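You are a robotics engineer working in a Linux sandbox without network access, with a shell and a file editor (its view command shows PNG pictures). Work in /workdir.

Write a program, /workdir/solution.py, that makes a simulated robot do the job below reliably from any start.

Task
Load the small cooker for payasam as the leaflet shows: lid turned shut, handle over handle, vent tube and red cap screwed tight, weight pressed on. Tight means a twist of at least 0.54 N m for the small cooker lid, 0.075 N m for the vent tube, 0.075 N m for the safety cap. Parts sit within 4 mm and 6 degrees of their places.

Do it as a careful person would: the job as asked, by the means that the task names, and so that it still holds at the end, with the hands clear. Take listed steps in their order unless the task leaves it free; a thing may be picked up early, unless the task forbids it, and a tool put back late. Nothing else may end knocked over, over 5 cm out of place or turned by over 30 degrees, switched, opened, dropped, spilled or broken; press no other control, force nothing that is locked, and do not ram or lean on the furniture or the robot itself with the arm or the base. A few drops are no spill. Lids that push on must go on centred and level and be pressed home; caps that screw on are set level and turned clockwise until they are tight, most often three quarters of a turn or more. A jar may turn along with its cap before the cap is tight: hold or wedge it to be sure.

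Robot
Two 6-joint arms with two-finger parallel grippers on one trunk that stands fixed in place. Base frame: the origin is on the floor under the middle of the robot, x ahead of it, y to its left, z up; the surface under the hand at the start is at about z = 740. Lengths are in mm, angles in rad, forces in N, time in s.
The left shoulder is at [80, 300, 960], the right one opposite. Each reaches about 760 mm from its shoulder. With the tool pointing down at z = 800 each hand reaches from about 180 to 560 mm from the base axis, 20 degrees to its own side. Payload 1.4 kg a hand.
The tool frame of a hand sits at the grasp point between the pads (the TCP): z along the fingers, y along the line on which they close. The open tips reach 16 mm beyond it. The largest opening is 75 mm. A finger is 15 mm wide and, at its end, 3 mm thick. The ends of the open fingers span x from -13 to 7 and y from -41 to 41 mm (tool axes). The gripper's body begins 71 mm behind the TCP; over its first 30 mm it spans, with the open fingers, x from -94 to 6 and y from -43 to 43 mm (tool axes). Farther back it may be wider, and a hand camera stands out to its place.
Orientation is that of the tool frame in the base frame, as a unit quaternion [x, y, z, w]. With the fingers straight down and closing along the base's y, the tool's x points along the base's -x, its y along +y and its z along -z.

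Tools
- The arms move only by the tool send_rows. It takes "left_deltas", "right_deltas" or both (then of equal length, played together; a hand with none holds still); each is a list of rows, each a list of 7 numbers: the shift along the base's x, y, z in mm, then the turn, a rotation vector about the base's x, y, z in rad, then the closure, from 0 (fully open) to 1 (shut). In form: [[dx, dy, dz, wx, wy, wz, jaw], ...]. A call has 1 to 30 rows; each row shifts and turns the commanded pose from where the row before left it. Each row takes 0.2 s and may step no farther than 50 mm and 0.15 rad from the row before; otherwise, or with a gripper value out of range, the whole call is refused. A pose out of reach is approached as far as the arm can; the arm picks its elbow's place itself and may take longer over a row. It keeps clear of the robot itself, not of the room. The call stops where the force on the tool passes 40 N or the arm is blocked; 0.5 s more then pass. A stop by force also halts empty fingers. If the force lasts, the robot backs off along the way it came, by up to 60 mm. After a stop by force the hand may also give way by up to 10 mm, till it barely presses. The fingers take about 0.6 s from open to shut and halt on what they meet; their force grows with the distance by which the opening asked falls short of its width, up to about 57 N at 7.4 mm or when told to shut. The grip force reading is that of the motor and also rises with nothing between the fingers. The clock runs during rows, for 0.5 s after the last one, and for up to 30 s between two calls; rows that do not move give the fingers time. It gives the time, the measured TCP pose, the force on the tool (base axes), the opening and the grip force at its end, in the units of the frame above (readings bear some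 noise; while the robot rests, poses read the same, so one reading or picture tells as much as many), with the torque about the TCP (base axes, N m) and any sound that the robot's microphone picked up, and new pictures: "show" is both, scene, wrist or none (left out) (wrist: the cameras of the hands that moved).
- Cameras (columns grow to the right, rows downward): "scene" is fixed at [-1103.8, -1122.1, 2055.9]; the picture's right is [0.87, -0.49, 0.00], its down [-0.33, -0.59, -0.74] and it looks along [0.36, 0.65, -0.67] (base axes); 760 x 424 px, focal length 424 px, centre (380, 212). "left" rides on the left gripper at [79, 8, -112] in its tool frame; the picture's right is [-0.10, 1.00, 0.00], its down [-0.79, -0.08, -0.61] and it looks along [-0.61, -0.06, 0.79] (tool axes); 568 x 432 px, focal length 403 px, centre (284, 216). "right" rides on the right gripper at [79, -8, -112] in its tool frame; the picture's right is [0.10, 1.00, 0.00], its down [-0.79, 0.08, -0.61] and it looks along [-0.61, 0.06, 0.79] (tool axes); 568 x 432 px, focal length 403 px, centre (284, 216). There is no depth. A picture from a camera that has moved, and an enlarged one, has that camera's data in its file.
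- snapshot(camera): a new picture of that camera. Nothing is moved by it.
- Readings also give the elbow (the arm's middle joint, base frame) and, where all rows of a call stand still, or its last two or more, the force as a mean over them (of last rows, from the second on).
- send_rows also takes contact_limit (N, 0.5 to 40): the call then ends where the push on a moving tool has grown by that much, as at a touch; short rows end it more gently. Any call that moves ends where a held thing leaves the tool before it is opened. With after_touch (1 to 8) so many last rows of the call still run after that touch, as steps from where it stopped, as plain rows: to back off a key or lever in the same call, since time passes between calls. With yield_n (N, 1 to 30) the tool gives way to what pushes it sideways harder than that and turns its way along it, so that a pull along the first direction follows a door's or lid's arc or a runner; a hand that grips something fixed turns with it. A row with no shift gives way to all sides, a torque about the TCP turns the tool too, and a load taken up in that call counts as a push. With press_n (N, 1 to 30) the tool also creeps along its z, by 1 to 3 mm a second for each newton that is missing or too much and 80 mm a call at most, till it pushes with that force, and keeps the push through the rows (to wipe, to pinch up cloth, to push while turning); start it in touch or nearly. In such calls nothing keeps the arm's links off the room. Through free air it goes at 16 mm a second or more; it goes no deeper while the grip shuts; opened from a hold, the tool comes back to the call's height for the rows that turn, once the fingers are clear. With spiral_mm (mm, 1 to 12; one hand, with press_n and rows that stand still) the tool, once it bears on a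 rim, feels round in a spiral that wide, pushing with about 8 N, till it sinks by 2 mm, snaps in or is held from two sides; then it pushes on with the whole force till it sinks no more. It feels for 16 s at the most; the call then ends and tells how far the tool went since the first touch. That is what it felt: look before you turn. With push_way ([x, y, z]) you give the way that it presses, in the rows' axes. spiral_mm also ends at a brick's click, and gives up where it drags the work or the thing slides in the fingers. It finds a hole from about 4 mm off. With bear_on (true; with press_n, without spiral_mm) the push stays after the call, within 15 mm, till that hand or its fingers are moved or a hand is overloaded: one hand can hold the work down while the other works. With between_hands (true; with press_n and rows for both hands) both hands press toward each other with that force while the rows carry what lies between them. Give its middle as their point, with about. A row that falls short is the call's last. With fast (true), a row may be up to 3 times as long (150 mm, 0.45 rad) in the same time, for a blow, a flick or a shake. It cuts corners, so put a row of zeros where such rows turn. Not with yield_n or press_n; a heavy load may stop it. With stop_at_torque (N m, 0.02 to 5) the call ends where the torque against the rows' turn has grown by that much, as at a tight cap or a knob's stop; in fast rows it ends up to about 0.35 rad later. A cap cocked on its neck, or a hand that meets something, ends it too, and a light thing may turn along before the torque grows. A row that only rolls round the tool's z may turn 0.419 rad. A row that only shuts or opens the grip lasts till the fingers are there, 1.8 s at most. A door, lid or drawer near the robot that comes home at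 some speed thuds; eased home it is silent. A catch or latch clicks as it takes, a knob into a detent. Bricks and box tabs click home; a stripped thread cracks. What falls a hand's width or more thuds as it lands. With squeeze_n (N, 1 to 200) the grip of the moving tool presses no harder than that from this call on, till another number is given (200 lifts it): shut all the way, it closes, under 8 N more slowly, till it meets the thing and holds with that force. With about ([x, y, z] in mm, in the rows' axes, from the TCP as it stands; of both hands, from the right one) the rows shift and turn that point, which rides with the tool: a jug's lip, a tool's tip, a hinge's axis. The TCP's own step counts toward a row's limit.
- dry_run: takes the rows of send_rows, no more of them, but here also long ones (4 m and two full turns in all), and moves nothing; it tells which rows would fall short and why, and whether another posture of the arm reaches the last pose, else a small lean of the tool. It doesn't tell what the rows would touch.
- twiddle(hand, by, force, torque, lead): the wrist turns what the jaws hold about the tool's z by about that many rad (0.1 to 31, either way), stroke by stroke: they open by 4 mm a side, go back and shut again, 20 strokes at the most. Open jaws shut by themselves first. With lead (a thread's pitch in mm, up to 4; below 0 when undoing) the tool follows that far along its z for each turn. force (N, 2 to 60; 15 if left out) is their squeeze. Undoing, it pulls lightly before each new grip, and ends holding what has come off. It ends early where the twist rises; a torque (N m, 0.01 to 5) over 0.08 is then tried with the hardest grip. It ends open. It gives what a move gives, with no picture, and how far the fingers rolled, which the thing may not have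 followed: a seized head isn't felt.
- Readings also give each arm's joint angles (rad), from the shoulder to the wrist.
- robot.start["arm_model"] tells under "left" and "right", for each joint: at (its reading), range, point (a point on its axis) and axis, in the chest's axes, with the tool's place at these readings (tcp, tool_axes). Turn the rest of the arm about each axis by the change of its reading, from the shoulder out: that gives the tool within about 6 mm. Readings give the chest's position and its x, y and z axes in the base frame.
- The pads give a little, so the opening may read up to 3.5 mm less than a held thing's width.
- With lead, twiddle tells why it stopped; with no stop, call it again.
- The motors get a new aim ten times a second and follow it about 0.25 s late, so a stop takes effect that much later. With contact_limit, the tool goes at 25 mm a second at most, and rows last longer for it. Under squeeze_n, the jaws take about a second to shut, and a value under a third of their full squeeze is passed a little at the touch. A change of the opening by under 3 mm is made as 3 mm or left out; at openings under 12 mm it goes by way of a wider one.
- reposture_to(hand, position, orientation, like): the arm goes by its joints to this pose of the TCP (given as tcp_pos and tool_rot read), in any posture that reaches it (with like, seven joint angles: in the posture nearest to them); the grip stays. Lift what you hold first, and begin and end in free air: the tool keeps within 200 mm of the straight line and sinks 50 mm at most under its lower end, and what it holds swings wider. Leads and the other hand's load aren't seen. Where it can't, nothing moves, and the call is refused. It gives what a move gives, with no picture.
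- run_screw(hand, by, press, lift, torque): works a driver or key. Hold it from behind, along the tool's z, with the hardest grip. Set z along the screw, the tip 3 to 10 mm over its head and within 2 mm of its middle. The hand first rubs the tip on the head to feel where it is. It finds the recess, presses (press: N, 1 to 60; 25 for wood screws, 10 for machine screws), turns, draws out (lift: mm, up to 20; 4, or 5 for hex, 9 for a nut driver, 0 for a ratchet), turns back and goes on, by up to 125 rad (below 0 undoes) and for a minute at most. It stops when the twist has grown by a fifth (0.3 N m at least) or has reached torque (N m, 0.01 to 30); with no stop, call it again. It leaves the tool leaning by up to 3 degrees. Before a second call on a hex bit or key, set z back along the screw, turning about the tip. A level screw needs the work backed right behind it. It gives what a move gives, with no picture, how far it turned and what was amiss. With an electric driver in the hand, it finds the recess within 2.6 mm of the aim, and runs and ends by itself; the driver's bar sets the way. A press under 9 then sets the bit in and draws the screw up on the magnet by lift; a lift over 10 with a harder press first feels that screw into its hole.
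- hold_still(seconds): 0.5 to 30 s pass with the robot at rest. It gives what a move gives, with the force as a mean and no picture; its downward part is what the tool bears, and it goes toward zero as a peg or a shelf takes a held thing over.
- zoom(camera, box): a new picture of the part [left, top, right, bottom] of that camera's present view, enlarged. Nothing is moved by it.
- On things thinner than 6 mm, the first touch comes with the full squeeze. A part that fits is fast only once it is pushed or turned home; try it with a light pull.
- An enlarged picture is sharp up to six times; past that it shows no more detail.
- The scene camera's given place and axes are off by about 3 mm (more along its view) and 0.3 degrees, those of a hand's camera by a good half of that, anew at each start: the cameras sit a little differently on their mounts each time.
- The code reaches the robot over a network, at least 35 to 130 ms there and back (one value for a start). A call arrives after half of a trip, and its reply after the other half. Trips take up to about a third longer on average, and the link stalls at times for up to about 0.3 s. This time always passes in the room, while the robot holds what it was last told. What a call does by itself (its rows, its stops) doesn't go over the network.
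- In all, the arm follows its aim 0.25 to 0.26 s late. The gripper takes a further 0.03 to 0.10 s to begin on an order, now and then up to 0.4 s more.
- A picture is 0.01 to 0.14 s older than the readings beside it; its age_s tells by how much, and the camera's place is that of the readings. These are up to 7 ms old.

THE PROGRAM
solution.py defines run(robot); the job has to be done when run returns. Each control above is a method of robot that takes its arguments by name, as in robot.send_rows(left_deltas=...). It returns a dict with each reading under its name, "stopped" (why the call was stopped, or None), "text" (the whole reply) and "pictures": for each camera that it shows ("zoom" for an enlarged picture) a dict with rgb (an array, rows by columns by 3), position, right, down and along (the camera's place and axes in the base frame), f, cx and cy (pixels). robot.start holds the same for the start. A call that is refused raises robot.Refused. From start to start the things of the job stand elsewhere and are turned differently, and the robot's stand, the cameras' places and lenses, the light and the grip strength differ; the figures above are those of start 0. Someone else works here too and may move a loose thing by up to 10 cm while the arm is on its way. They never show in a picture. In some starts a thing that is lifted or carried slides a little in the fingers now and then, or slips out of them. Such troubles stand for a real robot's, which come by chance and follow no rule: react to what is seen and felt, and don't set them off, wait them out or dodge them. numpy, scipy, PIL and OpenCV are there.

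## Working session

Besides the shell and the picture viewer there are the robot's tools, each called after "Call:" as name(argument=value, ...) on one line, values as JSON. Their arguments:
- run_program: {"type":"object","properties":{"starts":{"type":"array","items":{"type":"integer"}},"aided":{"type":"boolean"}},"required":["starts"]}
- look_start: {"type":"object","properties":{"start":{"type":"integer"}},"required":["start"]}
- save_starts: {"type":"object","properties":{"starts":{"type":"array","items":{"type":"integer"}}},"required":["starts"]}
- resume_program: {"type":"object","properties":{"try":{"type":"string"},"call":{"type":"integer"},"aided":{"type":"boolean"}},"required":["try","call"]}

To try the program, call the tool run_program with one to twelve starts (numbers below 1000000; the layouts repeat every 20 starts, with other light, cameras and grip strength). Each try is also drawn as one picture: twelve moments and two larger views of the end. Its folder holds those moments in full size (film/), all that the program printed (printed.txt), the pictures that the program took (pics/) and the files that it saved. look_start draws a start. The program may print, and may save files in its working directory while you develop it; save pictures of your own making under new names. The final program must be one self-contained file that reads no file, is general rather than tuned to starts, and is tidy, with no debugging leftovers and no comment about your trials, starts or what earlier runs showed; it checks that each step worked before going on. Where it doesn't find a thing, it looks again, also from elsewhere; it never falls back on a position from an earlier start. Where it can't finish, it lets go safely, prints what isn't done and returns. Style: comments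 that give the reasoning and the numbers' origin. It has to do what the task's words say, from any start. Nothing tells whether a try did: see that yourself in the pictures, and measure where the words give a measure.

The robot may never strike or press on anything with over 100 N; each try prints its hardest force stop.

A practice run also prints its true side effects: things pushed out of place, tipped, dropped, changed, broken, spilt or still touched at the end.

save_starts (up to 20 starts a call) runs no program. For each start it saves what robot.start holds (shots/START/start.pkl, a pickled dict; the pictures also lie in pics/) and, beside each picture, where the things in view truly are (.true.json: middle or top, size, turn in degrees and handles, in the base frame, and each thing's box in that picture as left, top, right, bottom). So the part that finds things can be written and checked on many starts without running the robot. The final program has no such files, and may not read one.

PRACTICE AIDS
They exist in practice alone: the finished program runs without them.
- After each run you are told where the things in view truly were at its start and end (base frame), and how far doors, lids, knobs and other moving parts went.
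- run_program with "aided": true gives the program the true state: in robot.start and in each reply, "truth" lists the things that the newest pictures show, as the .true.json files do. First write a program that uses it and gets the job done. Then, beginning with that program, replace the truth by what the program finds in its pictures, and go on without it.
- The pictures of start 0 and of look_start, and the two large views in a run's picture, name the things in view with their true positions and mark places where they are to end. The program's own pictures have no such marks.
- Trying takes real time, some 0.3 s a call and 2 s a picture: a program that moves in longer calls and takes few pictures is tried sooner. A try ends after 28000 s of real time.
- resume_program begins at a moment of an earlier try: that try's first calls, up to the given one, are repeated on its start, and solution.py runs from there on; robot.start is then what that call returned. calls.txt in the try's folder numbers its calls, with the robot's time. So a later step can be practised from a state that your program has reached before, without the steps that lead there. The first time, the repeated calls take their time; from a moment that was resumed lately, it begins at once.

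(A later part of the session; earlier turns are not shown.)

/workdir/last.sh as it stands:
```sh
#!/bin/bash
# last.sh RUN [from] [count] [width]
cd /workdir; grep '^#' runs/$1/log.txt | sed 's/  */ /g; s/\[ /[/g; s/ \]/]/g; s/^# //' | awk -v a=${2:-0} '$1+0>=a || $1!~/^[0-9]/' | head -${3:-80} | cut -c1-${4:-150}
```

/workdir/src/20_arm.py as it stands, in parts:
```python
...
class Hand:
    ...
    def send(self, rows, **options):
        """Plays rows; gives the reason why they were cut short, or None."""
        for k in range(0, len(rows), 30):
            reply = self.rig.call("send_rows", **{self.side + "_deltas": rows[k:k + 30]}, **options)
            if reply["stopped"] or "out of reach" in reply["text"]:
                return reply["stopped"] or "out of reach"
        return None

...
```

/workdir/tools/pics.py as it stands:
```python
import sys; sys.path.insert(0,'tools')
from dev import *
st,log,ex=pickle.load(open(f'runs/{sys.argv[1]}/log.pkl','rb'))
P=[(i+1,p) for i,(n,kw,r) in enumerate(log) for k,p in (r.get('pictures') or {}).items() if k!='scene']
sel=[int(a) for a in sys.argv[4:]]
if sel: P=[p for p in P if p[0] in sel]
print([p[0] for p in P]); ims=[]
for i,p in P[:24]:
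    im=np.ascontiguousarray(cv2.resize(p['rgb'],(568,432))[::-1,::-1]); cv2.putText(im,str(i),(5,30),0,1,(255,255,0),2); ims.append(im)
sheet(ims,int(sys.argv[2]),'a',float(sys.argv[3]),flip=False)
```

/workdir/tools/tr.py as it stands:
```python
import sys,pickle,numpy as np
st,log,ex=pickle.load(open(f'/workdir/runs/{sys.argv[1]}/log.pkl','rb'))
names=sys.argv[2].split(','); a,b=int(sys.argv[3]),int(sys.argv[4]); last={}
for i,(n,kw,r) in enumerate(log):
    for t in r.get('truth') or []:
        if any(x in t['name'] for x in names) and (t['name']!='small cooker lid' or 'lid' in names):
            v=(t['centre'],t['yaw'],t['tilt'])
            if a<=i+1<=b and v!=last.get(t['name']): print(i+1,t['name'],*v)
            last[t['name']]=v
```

Call:
run_program(starts=[2,3,5], aided=true)

```text
start 2: the program ran to its end; ended at 3348 s after 1424 calls; force stops 0; side effects: none; picture: runs/039_start2/film.png
truly, at the start (base frame, mm): small cooker middle [445.0, -130.0, 801.0], turned -180.0 degrees; cooker grid middle [549.0, 56.0, 753.0], turned 91.0 degrees; dal pan middle [360.0, -315.0, 762.0], turned 90.0 degrees; jaggery pan middle [497.0, -302.0, 762.0], turned 90.0 degrees; pan cover middle [374.0, 56.0, 758.0], turned -30.0 degrees; rubber gasket middle [467.0, -560.0, 749.0], turned 90.0 degrees; small cooker lid middle [437.0, 308.0, 769.0], turned 144.0 degrees; vent tube middle [616.0, -338.0, 750.0], turned -80.0 degrees; safety cap middle [346.0, -500.0, 751.0], turned 104.0 degrees; whistle weight middle [373.0, -424.0, 756.0], turned -143.0 degrees; green tray middle [435.0, -455.0, 746.0], turned -90.0 degrees; green tray middle [467.0, 195.0, 746.0], turned -89.0 degrees
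truly, at the end (base frame, mm): small cooker middle [325.0, -61.0, 801.0], turned 125.0 degrees; pan cover middle [349.0, -97.0, 829.0], turned -166.0 degrees; rubber gasket middle [349.0, -97.0, 861.0], turned -148.0 degrees; small cooker lid middle [323.0, -56.0, 877.0], turned 123.0 degrees; vent tube middle [349.0, -96.0, 909.0], turned -87.0 degrees; safety cap middle [377.0, -140.0, 901.0], turned -149.0 degrees; whistle weight middle [349.0, -96.0, 929.0], turned 176.0 degrees; green tray middle [435.0, -455.0, 746.0], turned -90.0 degrees; green tray middle [467.0, 195.0, 746.0], turned -89.0 degrees
Trouble: the cooker is not where it was.
Trouble: the dal pan does not come to sit right.
Trouble: the dal pan does not come to sit right.
Trouble: the dal pan does not come to sit right.
Trouble: the dal pan does not come to sit right.

start 3: the program ran to its end; ended at 2748 s after 1147 calls; force stops 0; side effects: none; picture: runs/039_start3/film.png
truly, at the start (base frame, mm): small cooker middle [445.0, -80.0, 801.0], turned -180.0 degrees; cooker grid middle [535.0, 119.0, 753.0], turned 87.0 degrees; dal pan middle [358.0, -262.0, 762.0], turned 90.0 degrees; jaggery pan middle [508.0, -261.0, 762.0], turned 90.0 degrees; pan cover middle [376.0, 129.0, 757.0], turned 87.0 degrees; rubber gasket middle [435.0, -501.0, 749.0], turned 90.0 degrees; small cooker lid middle [467.0, 321.0, 769.0], turned -93.0 degrees; vent tube middle [561.0, -349.0, 754.0], turned 112.0 degrees; safety cap middle [485.0, -382.0, 751.0], turned 134.0 degrees; whistle weight middle [389.0, -383.0, 756.0], turned -176.0 degrees; green tray middle [434.0, -401.0, 746.0], turned -90.0 degrees; green tray middle [464.0, 264.0, 746.0], turned -93.0 degrees
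truly, at the end (base frame, mm): small cooker middle [315.0, -45.0, 801.0], turned 143.0 degrees; small cooker lid middle [311.0, -42.0, 877.0], turned 143.0 degrees; yellow tray middle [440.0, -815.0, 757.0], turned -90.0 degrees; green tray middle [435.0, -401.0, 746.0], turned -90.0 degrees; green tray middle [464.0, 264.0, 746.0], turned -93.0 degrees
Trouble: the grid is not where it was.
Trouble: the grid is not where it was.
Trouble: the grid is not where it was.
Trouble: the jaggery pan slipped out of the fingers.
Trouble: the jaggery pan slipped out of the fingers.
Trouble: the lid does not turn shut.
Trouble: the vent tube is nowhere to be seen.
Trouble: the vent tube is nowhere to be seen.
Trouble: the vent tube met something on its way down.
Trouble: the vent tube is nowhere to be seen.
Trouble: the vent tube is nowhere to be seen.
Trouble: the vent tube is nowhere to be seen.
CRASH Trouble('the vent tube is nowhere to be seen')

start 5: the program ran to its end; ended at 682 s after 303 calls; force stops 0; side effects: none; picture: runs/039_start5/film.png
truly, at the start (base frame, mm): small cooker middle [475.0, -120.0, 801.0], turned 0.0 degrees; cooker grid middle [510.0, 59.0, 753.0], turned 88.0 degrees; dal pan middle [364.0, -331.0, 762.0], turned -1.0 degrees; jaggery pan middle [502.0, -315.0, 762.0], turned 91.0 degrees; pan cover middle [350.0, 66.0, 757.0], turned 88.0 degrees; rubber gasket middle [429.0, -556.0, 749.0], turned 91.0 degrees; small cooker lid middle [446.0, 304.0, 769.0], turned 145.0 degrees; vent tube middle [616.0, -420.0, 750.0], turned -162.0 degrees; safety cap middle [319.0, -492.0, 751.0], turned -170.0 degrees; whistle weight middle [467.0, -426.0, 756.0], turned -108.0 degrees; green tray middle [436.0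, 203.0, 746.0], turned -92.0 degrees; green tray middle [428.0, -456.0, 746.0], turned -89.0 degrees
truly, at the end (base frame, mm): small cooker middle [303.0, -54.0, 801.0], turned 140.0 degrees; cooker grid middle [295.0, 84.0, 765.0], turned -34.0 degrees; dal pan middle [364.0, -331.0, 762.0], turned -1.0 degrees; jaggery pan middle [502.0, -315.0, 762.0], turned 91.0 degrees; pan cover middle [350.0, 66.0, 757.0], turned 88.0 degrees; rubber gasket middle [429.0, -556.0, 749.0], turned 91.0 degrees; small cooker lid middle [446.0, 304.0, 769.0], turned 145.0 degrees; vent tube middle [616.0, -420.0, 750.0], turned -162.0 degrees; safety cap middle [319.0, -492.0, 751.0], turned -170.0 degrees; whistle weight middle [467.0, -426.0, 756.0], turned -108.0 degrees; green tray middle [428.0, -456.0, 746.0], turned -89.0 degrees; green tray middle [436.0, 203.0, 746.0], turned -92.0 degrees
Trouble: the grid slipped out of the fingers.
Trouble: the left hand was stopped on its way (stopped in row 8 (left hand): the held thing left the tool; the commanded pose is now the measured one).
Trouble: the grid is nowhere to be seen.
Trouble: the grid is nowhere to be seen.
Trouble: the grid is nowhere to be seen.
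Trouble: no hand can get a look at the place.
CRASH Trouble('no hand can get a look at the place')
```

```bash
cd /workdir; ./last.sh 039_start2 0 2000 150 | grep -E "TROUBLE|inspect [a-z ]+ (True|False)|LAND|CHECK|plan (grid|dal|jag|pan)" | sed 's/ place.*//; s/ z\[.*//; s/TRUE//' | cut -c1-100 | head -60
```

```text
93 CHECKPOINT survey
99 TROUBLE the cooker is not where it was
121 inspect grid False
126 plan grid left 1.83 pick[552. 112. 771.]
156 inspect grid True [-4.05 0.27 4.37] [-3.71 1.45 4.] y60 t0
156 LAND grid tilt19/20 w1.6 f0.1 est[-1.2 0.5 21.6] true[-1.6 -4.4 21.5] final[1.4 -3.7 4.] t0 seen
156 plan grid right 0.70 pick[367. -132. 771.]
174 inspect grid True [-3.21 0.02 4.47] [-2.71 0.45 4.] y60 t0
174 plan grid right 0.67 pick[369. -133. 771.]
191 inspect grid True [-3.12 0.1 4.6] [-2.71 0.45 4.] y60 t0
191 plan grid right 0.67 pick[369. -133. 772.]
208 inspect grid True [-2.99 0.07 4.51] [-2.71 0.45 4.] y61 t0
208 CHECKPOINT grid
211 inspect dal pan False
214 plan dal pan right 2.60 pick[363. -367. 786.]
244 inspect dal pan True [-2.11 2.3 17.08] [-1.71 2.45 16.] y-166 t0
244 LAND dal pan tilt8/7 w2.7 f0.7 est[-0.5 -1.3 21.5] true[-1. -3.3 21.2] final[0.6 -2.9 16.] t0 se
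244 plan dal pan left 0.60 pick[386. -138. 799.]
267 inspect dal pan True [-4.97 -0.33 16.59] [-4.71 0.45 16.] y-163 t0
267 plan dal pan left 0.60 pick[387. -132. 799.]
291 inspect dal pan True [-5.73 -2.4 17.3] [-4.71 -1.55 16.] y-160 t0
291 plan dal pan left 0.60 pick[394. -109. 799.]
314 inspect dal pan True [-6.11 -3.79 17.5] [-5.71 -2.55 16.] y-158 t0
314 plan dal pan left 0.60 pick[393. -101. 799.]
335 inspect dal pan True [-5.43 -4.3 17.8] [-5.71 -3.55 16.] y-156 t0
335 plan dal pan left 0.60 pick[394. -102. 800.]
356 inspect dal pan True [-4.63 -4.64 17.49] [-4.71 -3.55 16.] y-155 t0
356 plan dal pan left 0.60 pick[392. -94. 799.]
377 inspect dal pan True [-3.89 -4.84 17.49] [-3.71 -4.55 16.] y-153 t0
377 plan dal pan left 0.60 pick[389. -87. 799.]
393 TROUBLE the dal pan does not come to sit right
398 inspect dal pan True [-4.01 -4.31 17.41] [-3.71 -3.55 16.] y-153 t0
398 plan dal pan left 0.60 pick[392. -94. 799.]
419 inspect dal pan True [-3.69 -5.39 17.71] [-3.71 -4.55 16.] y-152 t0
419 plan dal pan left 0.60 pick[390. -87. 799.]
441 inspect dal pan True [-2.98 -4.73 17.16] [-2.71 -4.55 16.] y-152 t0
441 plan dal pan left 0.60 pick[390. -87. 799.]
463 inspect dal pan True [-3.52 -5.18 17.26] [-2.71 -4.55 16.] y-152 t0
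463 plan dal pan left 0.60 pick[384. -80. 799.]
485 inspect dal pan True [-1.59 -4.81 17.11] [-1.71 -4.55 16.] y-150 t0
485 plan dal pan left 0.60 pick[386. -80. 799.]
507 inspect dal pan True [-1.72 -4.32 17.4] [-1.71 -3.55 16.] y-149 t0
507 plan dal pan left 0.60 pick[391. -86. 799.]
529 inspect dal pan True [-2.22 -5.06 17.31] [-1.71 -4.55 16.] y-148 t0
529 plan dal pan left 0.60 pick[386. -80. 799.]
550 inspect dal pan True [-2.52 -5.96 17.81] [-1.71 -5.55 16.] y-149 t0
550 plan dal pan left 0.60 pick[390. -88. 800.]
567 TROUBLE the dal pan does not come to sit right
572 inspect dal pan True [-2.81 -6.13 17.48] [-2.71 -5.55 16.] y-147 t0
572 plan dal pan left 0.60 pick[386. -80. 799.]
594 inspect dal pan True [-2.21 -4.25 17.4] [-1.71 -3.55 16.] y-147 t0
594 plan dal pan left 0.60 pick[391. -87. 800.]
615 inspect dal pan True [-1.39 -3.81 17.32] [-0.71 -3.55 16.] y-147 t0
615 plan dal pan left 0.60 pick[392. -86. 800.]
637 inspect dal pan True [-1.91 -4.83 17.61] [-1.71 -4.55 16.] y-147 t0
637 plan dal pan left 0.60 pick[391. -87. 800.]
658 inspect dal pan True [-3.04 -4.59 17.32] [-2.71 -4.55 16.] y-145 t0
658 plan dal pan left 0.60 pick[390. -87. 799.]
680 inspect dal pan True [-3.06 -4.92 17.42] [-2.71 -4.55 16.] y-144 t0
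680 plan dal pan left 0.60 pick[390. -87. 799.]
```

```bash
cd /workdir && f(){ awk -v a=$1 -v b=$2 '($1=="#"?$2:$1)+0>=a && ($1=="#"?$2:$1)+0<=b' runs/039_start2/log.txt | sed "s/send_rows //; s/{'[a-z]*_deltas': /{/; s/  */ /g" | cut -c1-135; }; f 180 187; echo; f 274 287; python3 tools/tr.py 039_start2 "small cooker,dal pan,cooker grid" 244 315 | cut -c1-170 | head -12; python3 tools/pics.py 039_start2 2 0.8 267 291
```

```text
180 t428.1 right {2} p[362.6, -128.7, 917.9] F[2.2, 0.7, 0.7] M[-0.03, 0.03, -0.04] w0.0 g33.1 
181 t434.1 right {17, 'contact_limit': 10} p[360.7, -128.2, 793.7] F[0.1, -0.4, 0.0] M[0.0, 0.02, 0.01] w0.0 g33.4 
182 t435.7 right {5, 'contact_limit': 10} p[362.0, -128.3, 778.6] F[0.2, -0.9, 1.1] M[0.01, -0.01, 0.01] w0.0 g33.0 
183 t437.0 right {3, 'contact_limit': 10} p[361.2, -128.6, 774.0] F[0.4, 1.6, 1.2] M[-0.01, 0.03, -0.01] w0.0 g33.1 
184 t438.4 right {4, 'contact_limit': 10} p[360.8, -128.3, 772.1] F[0.3, 0.2, 8.0] M[-0.02, 0.03, 0.0] w0.0 g33.4 
# 184 lower 2.3 [0.3 0.2 8. ]
185 t440.9 right {9, 'press_n': 3, 'push_way': [0, 0, -1]} p[363.0, -129.3, 772.4] F[-2.3, 0.1, 3.8] M[0.0, -0.02, 0.03] w0.0 g32.7 
186 t442.5 right {5} p[364.8, -128.3, 784.2] F[-0.2, -0.5, -0.9] M[-0.01, -0.01, 0.01] w0.0 g33.1 
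187 t445.7 right {13} p[368.6, -129.1, 926.5] F[0.1, 1.0, -1.7] M[-0.02, -0.04, -0.02] w0.0 g33.2 

274 t663.5 left {6} p[381.5, -141.0, 927.3] F[-2.2, 2.7, -1.4] M[-0.02, -0.02, -0.01] w13.5 g0.1 
275 t664.5 left {2} p[383.3, -139.6, 926.5] F[1.2, -1.0, 0.3] M[0.01, 0.05, -0.02] w13.5 g0.1 
276 t665.5 left {2} p[383.9, -139.9, 929.3] F[0.6, -1.0, 0.6] M[0.0, -0.03, 0.03] w13.5 g0.1 
277 t670.6 left {15, 'contact_limit': 10} p[380.9, -139.5, 826.9] F[0.2, 0.3, 0.1] M[-0.01, 0.02, -0.01] w13.5 g0.0 
278 t672.2 left {5, 'contact_limit': 10} p[380.8, -139.5, 810.7] F[0.1, 1.1, 0.4] M[0.04, 0.02, 0.01] w13.5 g0.1 
279 t673.4 left {3, 'contact_limit': 10} p[379.9, -140.5, 806.6] F[0.9, -0.5, 0.7] M[-0.01, 0.03, -0.01] w13.5 g0.0 
280 t674.9 left {4, 'contact_limit': 10} p[380.1, -139.2, 801.6] F[0.0, 0.0, 2.7] M[0.07, 0.07, -0.03] w13.7 g0.2 
# 280 lower 0.8 [0. 0. 2.7]
281 t676.3 left {3, 'squeeze_n': 10} p[381.2, -140.2, 801.9] F[-0.6, 2.1, 2.2] M[0.03, 0.01, -0.05] w6.7 g5.7 
# 281 grip 6.7 [-0.6 2.1 2.2]
282 t679.4 left {9} p[384.1, -139.0, 801.6] F[-1.6, 2.1, 4.1] M[0.08, 0.12, 0.0] w6.1 g11.8 
283 t680.7 left {1} p[384.7, -140.1, 801.3] F[-0.1, -0.3, 0.7] M[0.0, 0.0, -0.03] w12.2 g0.0 
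284 t682.3 left {5} p[385.2, -139.8, 813.5] F[-0.1, 0.1, -0.7] M[-0.02, -0.01, 0.0] w12.2 g0.1 
285 t685.4 left {12} p[387.1, -139.2, 934.1] F[0.6, 0.4, -0.7] M[0.04, -0.01, 0.01] w12.2 g0.0 
286 t692.1 left {30} p[269.9, 400.2, 1013.6] F[-1.5, -0.1, -1.7] M[-0.05, -0.01, 0.0] w12.2 g0.1 
287 t693.4 left {3} p[270.0, 400.9, 1013.7] F[-0.5, -0.8, -1.7] M[0.0, 0.02, 0.02] w12.2 g0.2 
244 cooker grid [343.0, -106.0, 753.0] 60.0 0
257 cooker grid [343.0, -106.0, 753.0] 61.0 0
257 dal pan [341.0, -105.0, 774.0] -164.0 0
258 dal pan [341.0, -106.0, 774.0] -163.0 0
281 cooker grid [342.0, -106.0, 753.0] 61.0 0
281 dal pan [339.0, -107.0, 774.0] -161.0 0
282 cooker grid [342.0, -106.0, 753.0] 62.0 0
282 dal pan [340.0, -108.0, 774.0] -159.0 0
283 dal pan [341.0, -108.0, 774.0] -159.0 0
284 dal pan [341.0, -108.0, 774.0] -160.0 0
305 cooker grid [342.0, -107.0, 753.0] 62.0 0
305 dal pan [339.0, -109.0, 774.0] -158.0 0
[267, 291]
```

View /workdir/pics/a.png

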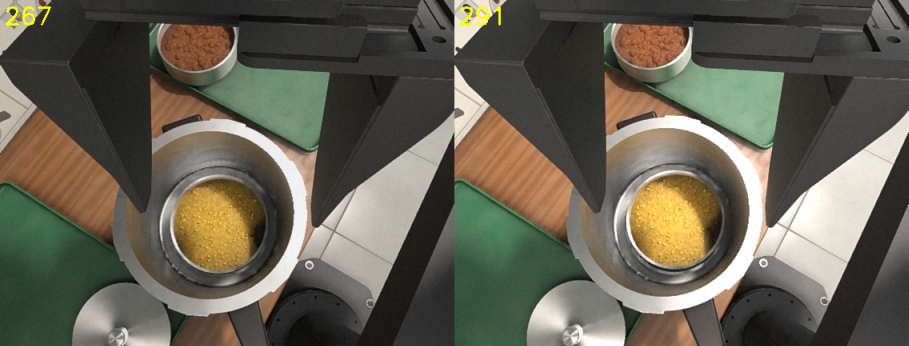

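```bash
cd /workdir && g(){ ./last.sh $1 $2 3000 170 | grep -E "$4" | awk -v b=$3 '$1+0<=b' | sed 's/ place\[.*//; s/TRUE//' | cut -c1-${5:-110}; }; g 039_start2 96 99 "fit|TROUB"; g 039_start2 1000 1424 "TROUBLE|inspect [a-z ]+ (True|False)|LAND|CHECK|see_h|tighten|plan (vent|red|wei|lid|hand)" | grep -v "dal pan"; echo; g 039_start3 0 700 "TROUBLE|inspect [a-z ]+ True|LAND|CHECK"
```

```text
96 fit fit_level cooker r s0.77 n215 d[2.01 -0.03 -1.5] tilt0.0 err[3.57 -0.31 -1.5]
96 fit fit_level covered_shape r s0.41 n156 d[1.12 -0.12 -1.86] tilt0.0 
99 fit fit_level cooker r s0.16 n16 d[1.01 5.14 0.43] tilt0.0 err[-59.41 -14.92 0.43]
99 TROUBLE the cooker is not where it was
1012 inspect pan cover True [0.22 -1.19 76.7] [0.29 -0.55 76.] y-150 t0
1012 LAND pan cover tilt1/1 w18.4 f3.1 est[0.1 0.6 76.6] true[0.2 0.5 77.] final[0.4 0.5 76.] t0 seen[1. 0.6 7
1012 CHECKPOINT pan cover
1015 inspect gasket False
1048 inspect gasket True [0.54 -0.83 115.45] [1.29 -0.55 115.5] y-132 t0
1048 LAND gasket tilt1/1 w14.2 f4.5 est[0.7 1.1 116.2] true[0.9 1. 116.5] final[1. 1. 115.5] t0 seen[1. 0.2 11
1048 CHECKPOINT gasket
1059 plan lid left 2.62 pick[379. 352. 765.] z[0. 0. -1.]
1086 plan lid right 3.00 pick[213. -78. 876.] z[0. 0. -1.]
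1089 fit see_handles x r s0.72 n39 d[0.08 -0.1 0.94] tilt0.0 
1089 see_handles lid168.7 apart28.7 [0.41 0.29 112.] y169 t0 TRUE[345.71 -106.45 740.] y140 t0
1100 fit see_handles x r s0.33 n17 d[-0.03 0.1 -0.09] tilt0.0 
1100 see_handles lid151.7 apart0.0 [1.16 0.48 112.] y152 t0 TRUE[345.23 -106.01 740.] y139 t0
1103 plan handles right -0.73 pick[252. -53. 843.] z[0. 0. -1.]
1107 fit see_handles x r s0.82 n32 d[-0.1 -0.05 -0.83] tilt0.0 
1107 see_handles lid151.5 apart12.2 [1.16 0.48 112.] y152 t0 TRUE[345.23 -106.01 740.] y139 t0
1121 fit see_handles x r s0.06 n3 d[0.03 0.01 0.02] tilt0.0 
1121 see_handles lid140.6 apart0.0 [0.2 0.49 112.] y141 t0 TRUE[345.1 -107.7 740.] y143 t0
1121 tighten True
1121 CHECKPOINT lid
1130 plan vent tube right -0.29 pick[617. -337. 762.] z[0.21 0.37 -0.9]
1156 plan vent tube right 2.37 pick[430. -300. 763.] z[0. 0. -1.]
1236 CHECKPOINT vent tube
1244 plan red cap right 2.37 pick[348. -497. 763.] z[0. 0. -1.]
1356 CHECKPOINT red cap
1364 plan weight right 2.57 pick[370. -424. 765.] z[0.56 0.42 -0.72]
1391 plan weight right 2.64 pick[430. -319. 763.] z[0. 0. -1.]
1423 CHECKPOINT weight

58 CHECKPOINT survey
89 TROUBLE the grid is not where it was
103 TROUBLE the grid is not where it was
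117 TROUBLE the grid is not where it was
162 inspect grid True [-3.13 -1.24 5.14] [-3.18 -1.13 4.] y77 t0
162 LAND grid tilt22/22 w1.7 f0.3 est[-0.7 -1.1 23.3] true[-4.5 -1.1 21.6] final[-3.2 -1.1 4.] t0 seen[-3.1 -1
180 inspect grid True [-3.33 -1.27 5.] [-3.18 -1.13 4.] y77 t0
199 inspect grid True [-3.13 -1.7 4.44] [-3.18 -1.13 4.] y77 t0
218 inspect grid True [-2.51 -1.34 4.73] [-2.18 -1.13 4.] y77 t0
218 CHECKPOINT grid
255 inspect dal pan True [-2.71 -0.13 17.76] [-3.18 -0.13 16.] y-146 t0
255 LAND dal pan tilt7/7 w3.0 f0.8 est[0.6 -0.6 21.9] true[0.1 -2.1 22.1] final[2.4 -2.1 16.] t0 seen[2. -1.8 
255 CHECKPOINT dal pan
272 TROUBLE the jaggery pan slipped out of the fingers
291 TROUBLE the jaggery pan slipped out of the fingers
327 inspect jaggery pan True [-2.89 -1.17 48.73] [-3.18 -1.13 47.] y146 t0
327 LAND jaggery pan tilt3/3 w3.0 f0.2 est[1.5 0.6 49.1] true[1.6 2.1 50.] final[2.6 2.1 47.] t0 seen[2.3 2.1 
327 CHECKPOINT jaggery pan
366 inspect pan cover True [-1.62 -0.21 76.5] [-1.18 -0.13 76.] y86 t0
366 LAND pan cover tilt1/0 w18.2 f0.3 est[1.5 1.2 78.3] true[1.7 0.7 77.] final[1.1 0.4 76.] t0 seen[1.5 0.6 7
366 CHECKPOINT pan cover
401 inspect gasket True [-1.97 2.02 124.21] [-2.18 -2.13 119.5] y40 t2
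401 LAND gasket tilt1/0 w14.2 f7.4 est[-0.2 -1. 118.9] true[2. -3.2 121.5] final[1.1 -2.8 119.5] t2 seen[-2.6 
419 inspect gasket True [-0.5 -0.33 117.41] [-0.18 -0.13 115.5] y42 t0
419 CHECKPOINT gasket
532 TROUBLE the lid does not turn shut
615 CHECKPOINT lid
```

```bash
cd /workdir && wc -l src/*.py && cat src/70_handling.py
```

```text
   128 src/10_geom.py
   212 src/20_arm.py
   229 src/30_vision.py
   110 src/40_calib.py
   188 src/45_space.py
   141 src/50_parts.py
   179 src/55_finding.py
   232 src/60_table.py
   336 src/70_handling.py
   525 src/80_steps.py
    32 src/90_run.py
  2312 total


# ---------------------------------------------------------------- grasps

HOVER = 45.0       # from this far above a grasp the camera sees the part and the fingers touch nothing
FINGERTIP = 16.4
EMPTY = 0.4        # empty fingers shut to 0.0; the thinnest wall reads 0.8 or more


class Grasp:
    """A way to hold a part: the tool's pose G in the part's frame, and the width that the fingers close on.

    The hand may come askew by a turn about the place it grips; closing, it brings the part round.
    """

    def __init__(self, G, width, spare=21.0, squeeze=200, cost=0.0, skew=(0, 0, 0)):
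        self.G, self.width, self.opening, self.squeeze, self.cost = G, width, width + spare, squeeze, cost
        self.approach = turned(G, skew, apply(G, UP * 12))


def tilted(tilt, point, beyond):
    """The tool, tilted about its closing axis (degrees), with its fingertips that far beyond a point."""
    return pose(Ry(-tilt * DEG) @ DOWN, point) @ at(0.5, 0, beyond - FINGERTIP)


def pinches(radius, top, depth, width, tilts, leans=(0,), **options):
    """Grasps on a round wall from either side, with the fingers' lowest corner depth below its top."""
    grasps = []
    for tilt, lean, side in zip(*grid_of(tilts, leans, (1, -1))):
        R = Ry(-tilt * DEG) @ DOWN
        finger = hand_balls(width)[:, :3] @ R.T
        x, _, z = finger[finger[:, 2].argmin()]
        grasps.append(Grasp(pose(R, (3 - x, side * radius, top - depth - z)), width, cost=(tilt + 3 * lean) / 200,
                            skew=(side * lean * DEG, 0, 0), **options))
    return grasps


def handle_grasps(places, height):
    """Grasps across a handle. Those with the camera facing the pot come first."""
    return [Grasp(pose(Rz(turn), (x, 0, height)) @ tilted(tilt, (0, 0, 0), 5.5), 30.0, cost=abs(tilt) / 100 + 0.2 * (turn == 0))
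            for x, turn, tilt in zip(*grid_of(places, (0, np.pi), (-30, -15, 0, 10, 20, 30, 42)))]


def top_grasps(part, tips, tilts):
    """Grasps on a small part from above, with the fingertips that high over its underside."""
    return [Grasp(tilted(tilt, (0, 0, tips + 6), 6 - 0.05 * tilt), 2 * part.radius, 16, 20, tilt / 60) for tilt in tilts]


def side_grasps(part, height):
    """Grasps on a lying small part: across it at a height along its axis, or on its two ends."""
    grasps = []
    for beyond, skew in zip(*grid_of((7.4, 4.0, 1.5), (0, 15, -15, 28, -28))):
        options = dict(spare=14 + 0.5 * abs(skew), squeeze=25, cost=abs(skew) / 40 + ((7.4 - beyond) / 8) ** 2)
        grasps += [Grasp(tilted(angle * side, (0, 0, height), beyond), 2 * part.radius, skew=(skew * DEG, 0, 0), **options)
                   for angle, side in zip(*grid_of(np.arange(45, 136, 7.5), (1, -1)))]
        for side in (1, -1):
            G = pose(Rx(side * np.pi / 2), UP * part.height / 2) @ tilted(0, (0, 0, 0), beyond)
            grasps.append(Grasp(G, part.height, skew=(0, skew * DEG, 0), **options))
    return grasps


class Plan:
    """Which hand takes a part with which grasp, and the tool's poses at the pick and at the place."""

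    def __init__(self, part, hand, grasp, pick, place, good):
        self.part, self.hand, self.grasp, self.pick, self.place, self.good = part, hand, grasp, pick, place, good
        self.G = grasp.G  # how the part really hangs in the fingers, once that has been seen

    @property
    def load(self):
        return apply(inv(self.G), self.part.corners)


def best_descent(hand, poses, rise, things, opening, need=0.5, ample=8.0, costs=0.0):
    """The best of the tool poses to come straight down to from rise above, and how good it is."""
    good = np.full(len(poses), -np.inf)
    sensible = (poses[:, 2, 2] < -0.6) & (np.abs(poses[:, 2, 1]) < 0.45)
    if sensible.any():
        ways = np.stack([raised(poses[sensible], height) for height in np.linspace(0, rise, 2 + int(rise / 60))], 1)
        good[sensible] = merit(hand, ways, things, need, ample, opening=opening)
    good = good - costs
    return poses[good.argmax()], good.max()


def lower(hand, goal):
    """Comes down gently on goal unless something is in the way, and gives how far from it the tool ends.

    It goes in stages, each of which corrects the one before while the joints keep their sense of turning.
    Their friction can pass for a touch of 10 N, so such a stop is followed by a firmer try.
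    """
    for height, step in (22, 8), (10, 4), (4, 3), (0, 2):
        stage = raised(goal, height)
        if hand.tool[2, 3] > stage[2, 3] + 3 or height == 0:
            if hand.move(stage, step, contact_limit=10) and hand.move(stage, step, contact_limit=18):
                break
            if hand.tool[2, 3] > stage[2, 3] + 5:
                break
    return norm(gap(hand.tool, goal)[0])


# ---------------------------------------------------------------- picking and placing

class Handler:
    """Takes parts up and sets them down."""

    def __init__(self, table):
        self.table, self.rig = table, table.rig
        self.held = None       # the plan whose part is in the hand
        self.failed = []       # tool poses at which a grasp has failed

    def plan(self, part, grasps, targets, rise=HOVER, need=0.5, riders=()):
        """The best plan to take a part to one of its target poses, or None.

        targets(hand, grasp) gives a stack of poses for the part and their costs; without it the part
        stays where it is. The hand comes down from rise above and keeps need mm off all other things.
        """
        things, picks, best = self.table.things(part, *riders), [], None
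        own = [thing.body for thing in (part, *riders)] if part.handled else []
        for hand in self.rig.hands:
            for grasp in grasps:
                poses = part.T @ (at()[None] if part.handled else SPIN) @ grasp.approach
                costs = grasp.cost + sum(0.5 * (np.abs((poses - T)[:, :3] * [20, 20, 20, 1]).max((1, 2)) < 8) for T in self.failed)
                if part.small:  # the fingers have to close level with the table
                    costs = costs + 4 * np.abs(poses[:, 2, 1])
                descent = (HOVER, things + own, grasp.opening, 0.5) if targets else (rise, things, grasp.opening, need)
                picks.append((*best_descent(hand, poses, *descent, 4 if part.small else 8, costs), hand, grasp))
        for pick, good, hand, grasp in sorted(picks, key=lambda option: -option[1]):
            if good == -np.inf or (best and good + 2 <= best.good):
                break
            if not targets:
                return Plan(part, hand, grasp, pick, pick, good)
            poses, costs = targets(hand, grasp)
            place, also = best_descent(hand, poses @ grasp.G, rise, things, grasp.width + 8, need, need + 10, costs)
            if good + 2 * also > (best.good if best else -np.inf):
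                best = Plan(part, hand, grasp, pick, place, good + 2 * also)
        return best

    def reach_for(self, plan):
        """Goes to the grasp and closes the fingers. It comes down only when two looks in a row agree."""
        hand, part = plan.hand, plan.part
        self.table.park(self.rig.other(hand))
        hand.open_to(plan.grasp.opening)
        self.failed.append(plan.pick)
        self.table.go(hand, raised(plan.pick, HOVER))
        relative, last = inv(part.T) @ plan.pick, None
        for _ in range(4):
            if not self.table.measure(part, hand.look(), 6.0 if last is None else 3.0):
                break
            plan.pick = part.T @ relative
            if last is not None and norm(plan.pick[:3, 3] - last) < 2.0:
                return self.close_on(plan)
            last = plan.pick[:3, 3]
            hand.move(raised(plan.pick, 24), 10)
            hand.settle(raised(plan.pick, 24), 1.0, 2)
        raise Trouble(f"the {part.name} is not where it was")

    def close_on(self, plan):
        hand, part, grasp = plan.hand, plan.part, plan.grasp
        if lower(hand, plan.pick) > 4:
            raise Trouble(f"the fingers met something beside the {part.name}")
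        if not max(EMPTY, grasp.width - 5) < hand.grip(grasp.squeeze) < grasp.width + 4:
            raise Trouble(f"the fingers did not close on the {part.name} as they should")
        self.failed = self.failed[:-1]

    def fetch(self, plan):
        self.reach_for(plan)
        self.held, self.table.carried = plan, plan.part
        plan.hand.move(raised(plan.pick, HOVER), 8)
        self.check_grip()
        if not plan.part.small:
            self.regard(plan.hand.look())

    def check_grip(self):
        if self.held.hand.width < max(EMPTY, self.held.grasp.width - 6):
            raise Trouble(f"the {self.held.part.name} slipped out of the fingers")

    def regard(self, view):
        """Notes how the held part hangs: it droops from a pinch, and may have slid."""
        plan, part, tips, fits = self.held, self.held.part, apply(view.tool, UP * 12), []
        for shift, turn in ((1.5, 3), (4, 7)) if part.small else ((3, 5), (1.5, 6), (7, 12)):
            found = fit(part.shape, [view], view.tool @ inv(plan.G), [shift] * 3, (turn, turn, 0.6 * turn * (not part.small)),
                        tips, grain=0.25 if part.small else 0.5)
            fits.append(with_holes(part, view, found, tips) if part.face == "holed" else found)
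            if borne_out(fits[-1], 0.65):
                break
        found = max(fits, key=lambda found: found.support)
        if not borne_out(found):
            raise Trouble(f"the {part.name} does not hang in the fingers as it should")
        part.T, plan.G = found.T, inv(found.T) @ view.tool

    def carry(self, hand, goal):
        """Takes a hand, with the part that it may hold, to a tool pose. A pan has to stay level on the way."""
        if self.held is None:
            return self.table.go(hand, goal)
        part = self.held.part
        self.table.go(hand, goal, [part], self.held.load, self.held.G[2, :3] if part.face in ("yellow", "brown") else None)
        self.check_grip()

    def peek(self, hand, near):
        """Measures the cooker from a posture like the tool pose near, so that the arm errs alike in both.

        Right over the cooker the camera would look past it. So the hand stands back and aside
        until the cooker shows beside the fingers and their load.
        """
        table, cooker, load = self.table, self.table.cooker, self.held.load if self.held else None
        view = View(hand, hand.whole)  # only its geometry is used
        free = view.free.copy()
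        if self.held:
            ahead = load[apply(inv(hand.mount), load)[:, 2] > 20]
            cv2.fillPoly(free, [cv2.convexHull(np.round(view.project(apply(view.tool, ahead))).astype(np.int32))], 0)
        back, side, up, yaw = grid_of(np.arange(0, 201, 40.0), np.arange(-150, 151, 50.0), (0, 45, 90), np.arange(-60, 61, 20) * DEG)
        facing = bearing(near[:3, :3] @ hand.mount[:3, 2])
        poses = pose(Rz(yaw) @ near[:3, :3], near[:3, 3] + np.stack([-back, side, up], 1) @ Rz(facing).T)
        rim = apply(cooker.T, ring(87, COOKER_RIM, 12)[:, 0])
        share = sample(free, view.project(apply(view.tool @ inv(poses), rim))).mean(1)
        change = np.abs(hand.joints_for(poses) - hand.joints_for(near))[:, :5].sum(1)
        good = 3 * np.minimum(share, 0.8) - 0.4 * change - norm(poses[:, :3, 3] - near[:3, 3]) / 500
        best = np.argsort(-good)[:200]
        good = good[best] + 0.5 * merit(hand, poses[best, None], table.things(table.carried), 12, 25, load=load)
        if good.max() == -np.inf:
            raise Trouble("the hand finds no place to look at the cooker from")
        self.carry(hand, poses[best[good.argmax()]])
        view = hand.look()
        if self.held:
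            self.regard(view)
        if not table.measure(cooker, view, aslant=True):
            raise Trouble("the cooker is not where it was")

    def set_down(self, goal, slack=8.5):
        """Lowers the held part to a tool pose and lets go."""
        hand, part, grasp = self.held.hand, self.held.part, self.held.grasp
        short = lower(hand, raised(goal, -1.0))
        self.check_grip()
        if short > slack:
            raise Trouble(f"the {part.name} met something on its way down")
        self.release(goal @ inv(grasp.G))

    def release(self, T):
        """Lets go of the held part, which then stands at the pose T."""
        hand, part = self.held.hand, self.held.part
        hand.open_to(hand.width + (16 if part.small or part.handled else 6))
        part.T, self.held, self.table.carried = T, None, None

    def rise(self, hand, height=HOVER):
        hand.move(raised(hand.tool, 15), 4)
        hand.move(raised(hand.tool, height - 15), 12)

    def free_spot(self, hand, part):
        """A level place with room round it that the hand can reach, and how good it is, in mm.

        It lies as nearly as may be 370 mm from the shoulder that is nearest to the cooker: there that arm is most agile.
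        """
        table, places = self.table, MAP[::5, ::5].reshape(-1, 3)
        places = places[(np.abs(table.off_trays(places)) > part.radius + 20) & (inside(table.top, places) > part.radius + 30)]
        places = places + UP * table.floor(places)[:, None]
        others = table.things(part, *table.furniture) + FIXTURES[1:]
        room = np.min([distance(thing.solids, thing.T, places + UP * z) for thing in others for z in (10, 95)], 0) - part.radius
        own = SHOULDER[hand.side]
        away = places - (own if part.handled else min(SHOULDER.values(), key=lambda point: norm(point - table.cooker.place)))
        good = (np.minimum(room, 110) - 1000 * (room < 15) - np.abs(norm(away[:, :2]) - 370) - 0.1 * np.abs(away[:, 1])
                - 3 * np.maximum(norm((places - own)[:, :2]) - 500, 0))
        return places[good.argmax()], good.max()

    def shift(self, plan):
        """Carries out a plan that ends on the table."""
        if plan is None:
            raise Trouble("no hand can take the part where it lies")
        part = plan.part
        self.fetch(plan)
        self.carry(plan.hand, raised(plan.place, HOVER))
        self.set_down(plan.place)
        if part.small and part.T[2, 2] > 0.9:
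            part.T = pose(p=[*part.place[:2], self.table.floor(part.place)])
        self.rise(plan.hand)

    def bring_closer(self, part, grasps, yaw=None):
        """Sets a part that lies awkwardly down again at a better place, turned toward yaw if that is given."""
        targets, others = {}, self.table.things(part, *self.table.furniture) + FIXTURES[1:]
        for hand in self.rig.hands:
            spot, good = self.free_spot(hand, part)
            poses = pose(p=spot) @ SPIN
            room = np.min([distance(thing.solids, thing.T, apply(poses, part.corners)).min(1) for thing in others], 0)
            turn = 0 if yaw is None else np.abs(wrap(bearing(poses[:, :3, 0]) - yaw))
            targets[hand] = poses, np.where(room > 10, 0.5 * turn + (110 - good) / 200, np.inf)
        self.shift(self.plan(part, grasps, lambda hand, grasp: targets[hand]))

    def stand_up(self, part, height):
        """Turns a lying part upright, or failing that lays it down so that it can be stood up next.

        The hand can tilt by some 45 degrees, once at the pick and once at the place. The part may be
        let go leaning by up to 20 degrees: it would topple only beyond 40.
        """
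        spots = {hand: self.free_spot(hand, part)[0] for hand in self.rig.hands}
        leans = np.array([0, 7, 14, 20])

        def upright(hand, grasp):
            side = np.sign(grasp.G[0, 2])
            leaning = [turned(at(), [0, side * lean * DEG, 0], np.array([side * part.radius, 0, 0])) for lean in leans]
            return np.concatenate([pose(p=spots[hand]) @ SPIN @ T for T in leaning]), np.repeat(leans / 60, len(SPIN))

        grasps = side_grasps(part, height)
        square = [grasp for grasp in grasps if grasp.width < part.height and grasp.cost < 0.6 and grasp.G[2, 2] < -0.3]
        plan = self.plan(part, square, upright, 30)
        if plan is None:
            now, spot = part.T, spots[min(self.rig.hands, key=lambda hand: norm(part.place - SHOULDER[hand.side]))]
            poses, costs = [], []
            for yaw in np.arange(0, 360, 40) * DEG:
                part.T = pose(Rz(yaw) @ Ry(np.pi / 2), spot + UP * part.radius) @ at(z=-part.height / 2)
                then = self.plan(part, square, upright, 30)
                poses.extend(part.T @ SPIN)
                costs.extend([-0.3 * then.good if then else 3.0] * len(SPIN))
            part.T, poses = now, np.array(poses)
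            plan = self.plan(part, grasps, lambda hand, grasp: (poses, 1 + np.array(costs) + 4 * np.abs((poses @ grasp.G)[:, 2, 1])), 30)
        self.shift(plan)

    def let_go(self):
        """After trouble: puts back what is still held, and takes the hands up and away."""
        plan = self.held
        if plan and plan.hand.width > EMPTY:
            self.clear_off(plan.hand)
            self.carry(plan.hand, raised(plan.pick, HOVER))
            self.set_down(plan.pick, slack=HOVER)
        if plan:
            plan.part.T = plan.pick @ inv(plan.grasp.G)
        self.held = self.table.carried = None
        for hand in self.rig.hands:
            if hand.jaw == 1:
                hand.open_to(hand.width + 8)
            self.clear_off(hand)

    def clear_off(self, hand):
        """Lifts a hand straight up until it is free of everything."""
        way = raised(hand.tool, np.arange(0, 180, 8.0)[:, None])
        way = way[:1 + int(np.cumprod(hand.margin(way[1:]) > 0).sum())]
        free = clearance(hand, way, self.table.things(self.table.carried), load=self.held.load if self.held else None) > 20
        hand.follow(way[1:free.argmax() + 1 if free.any() else None])
```

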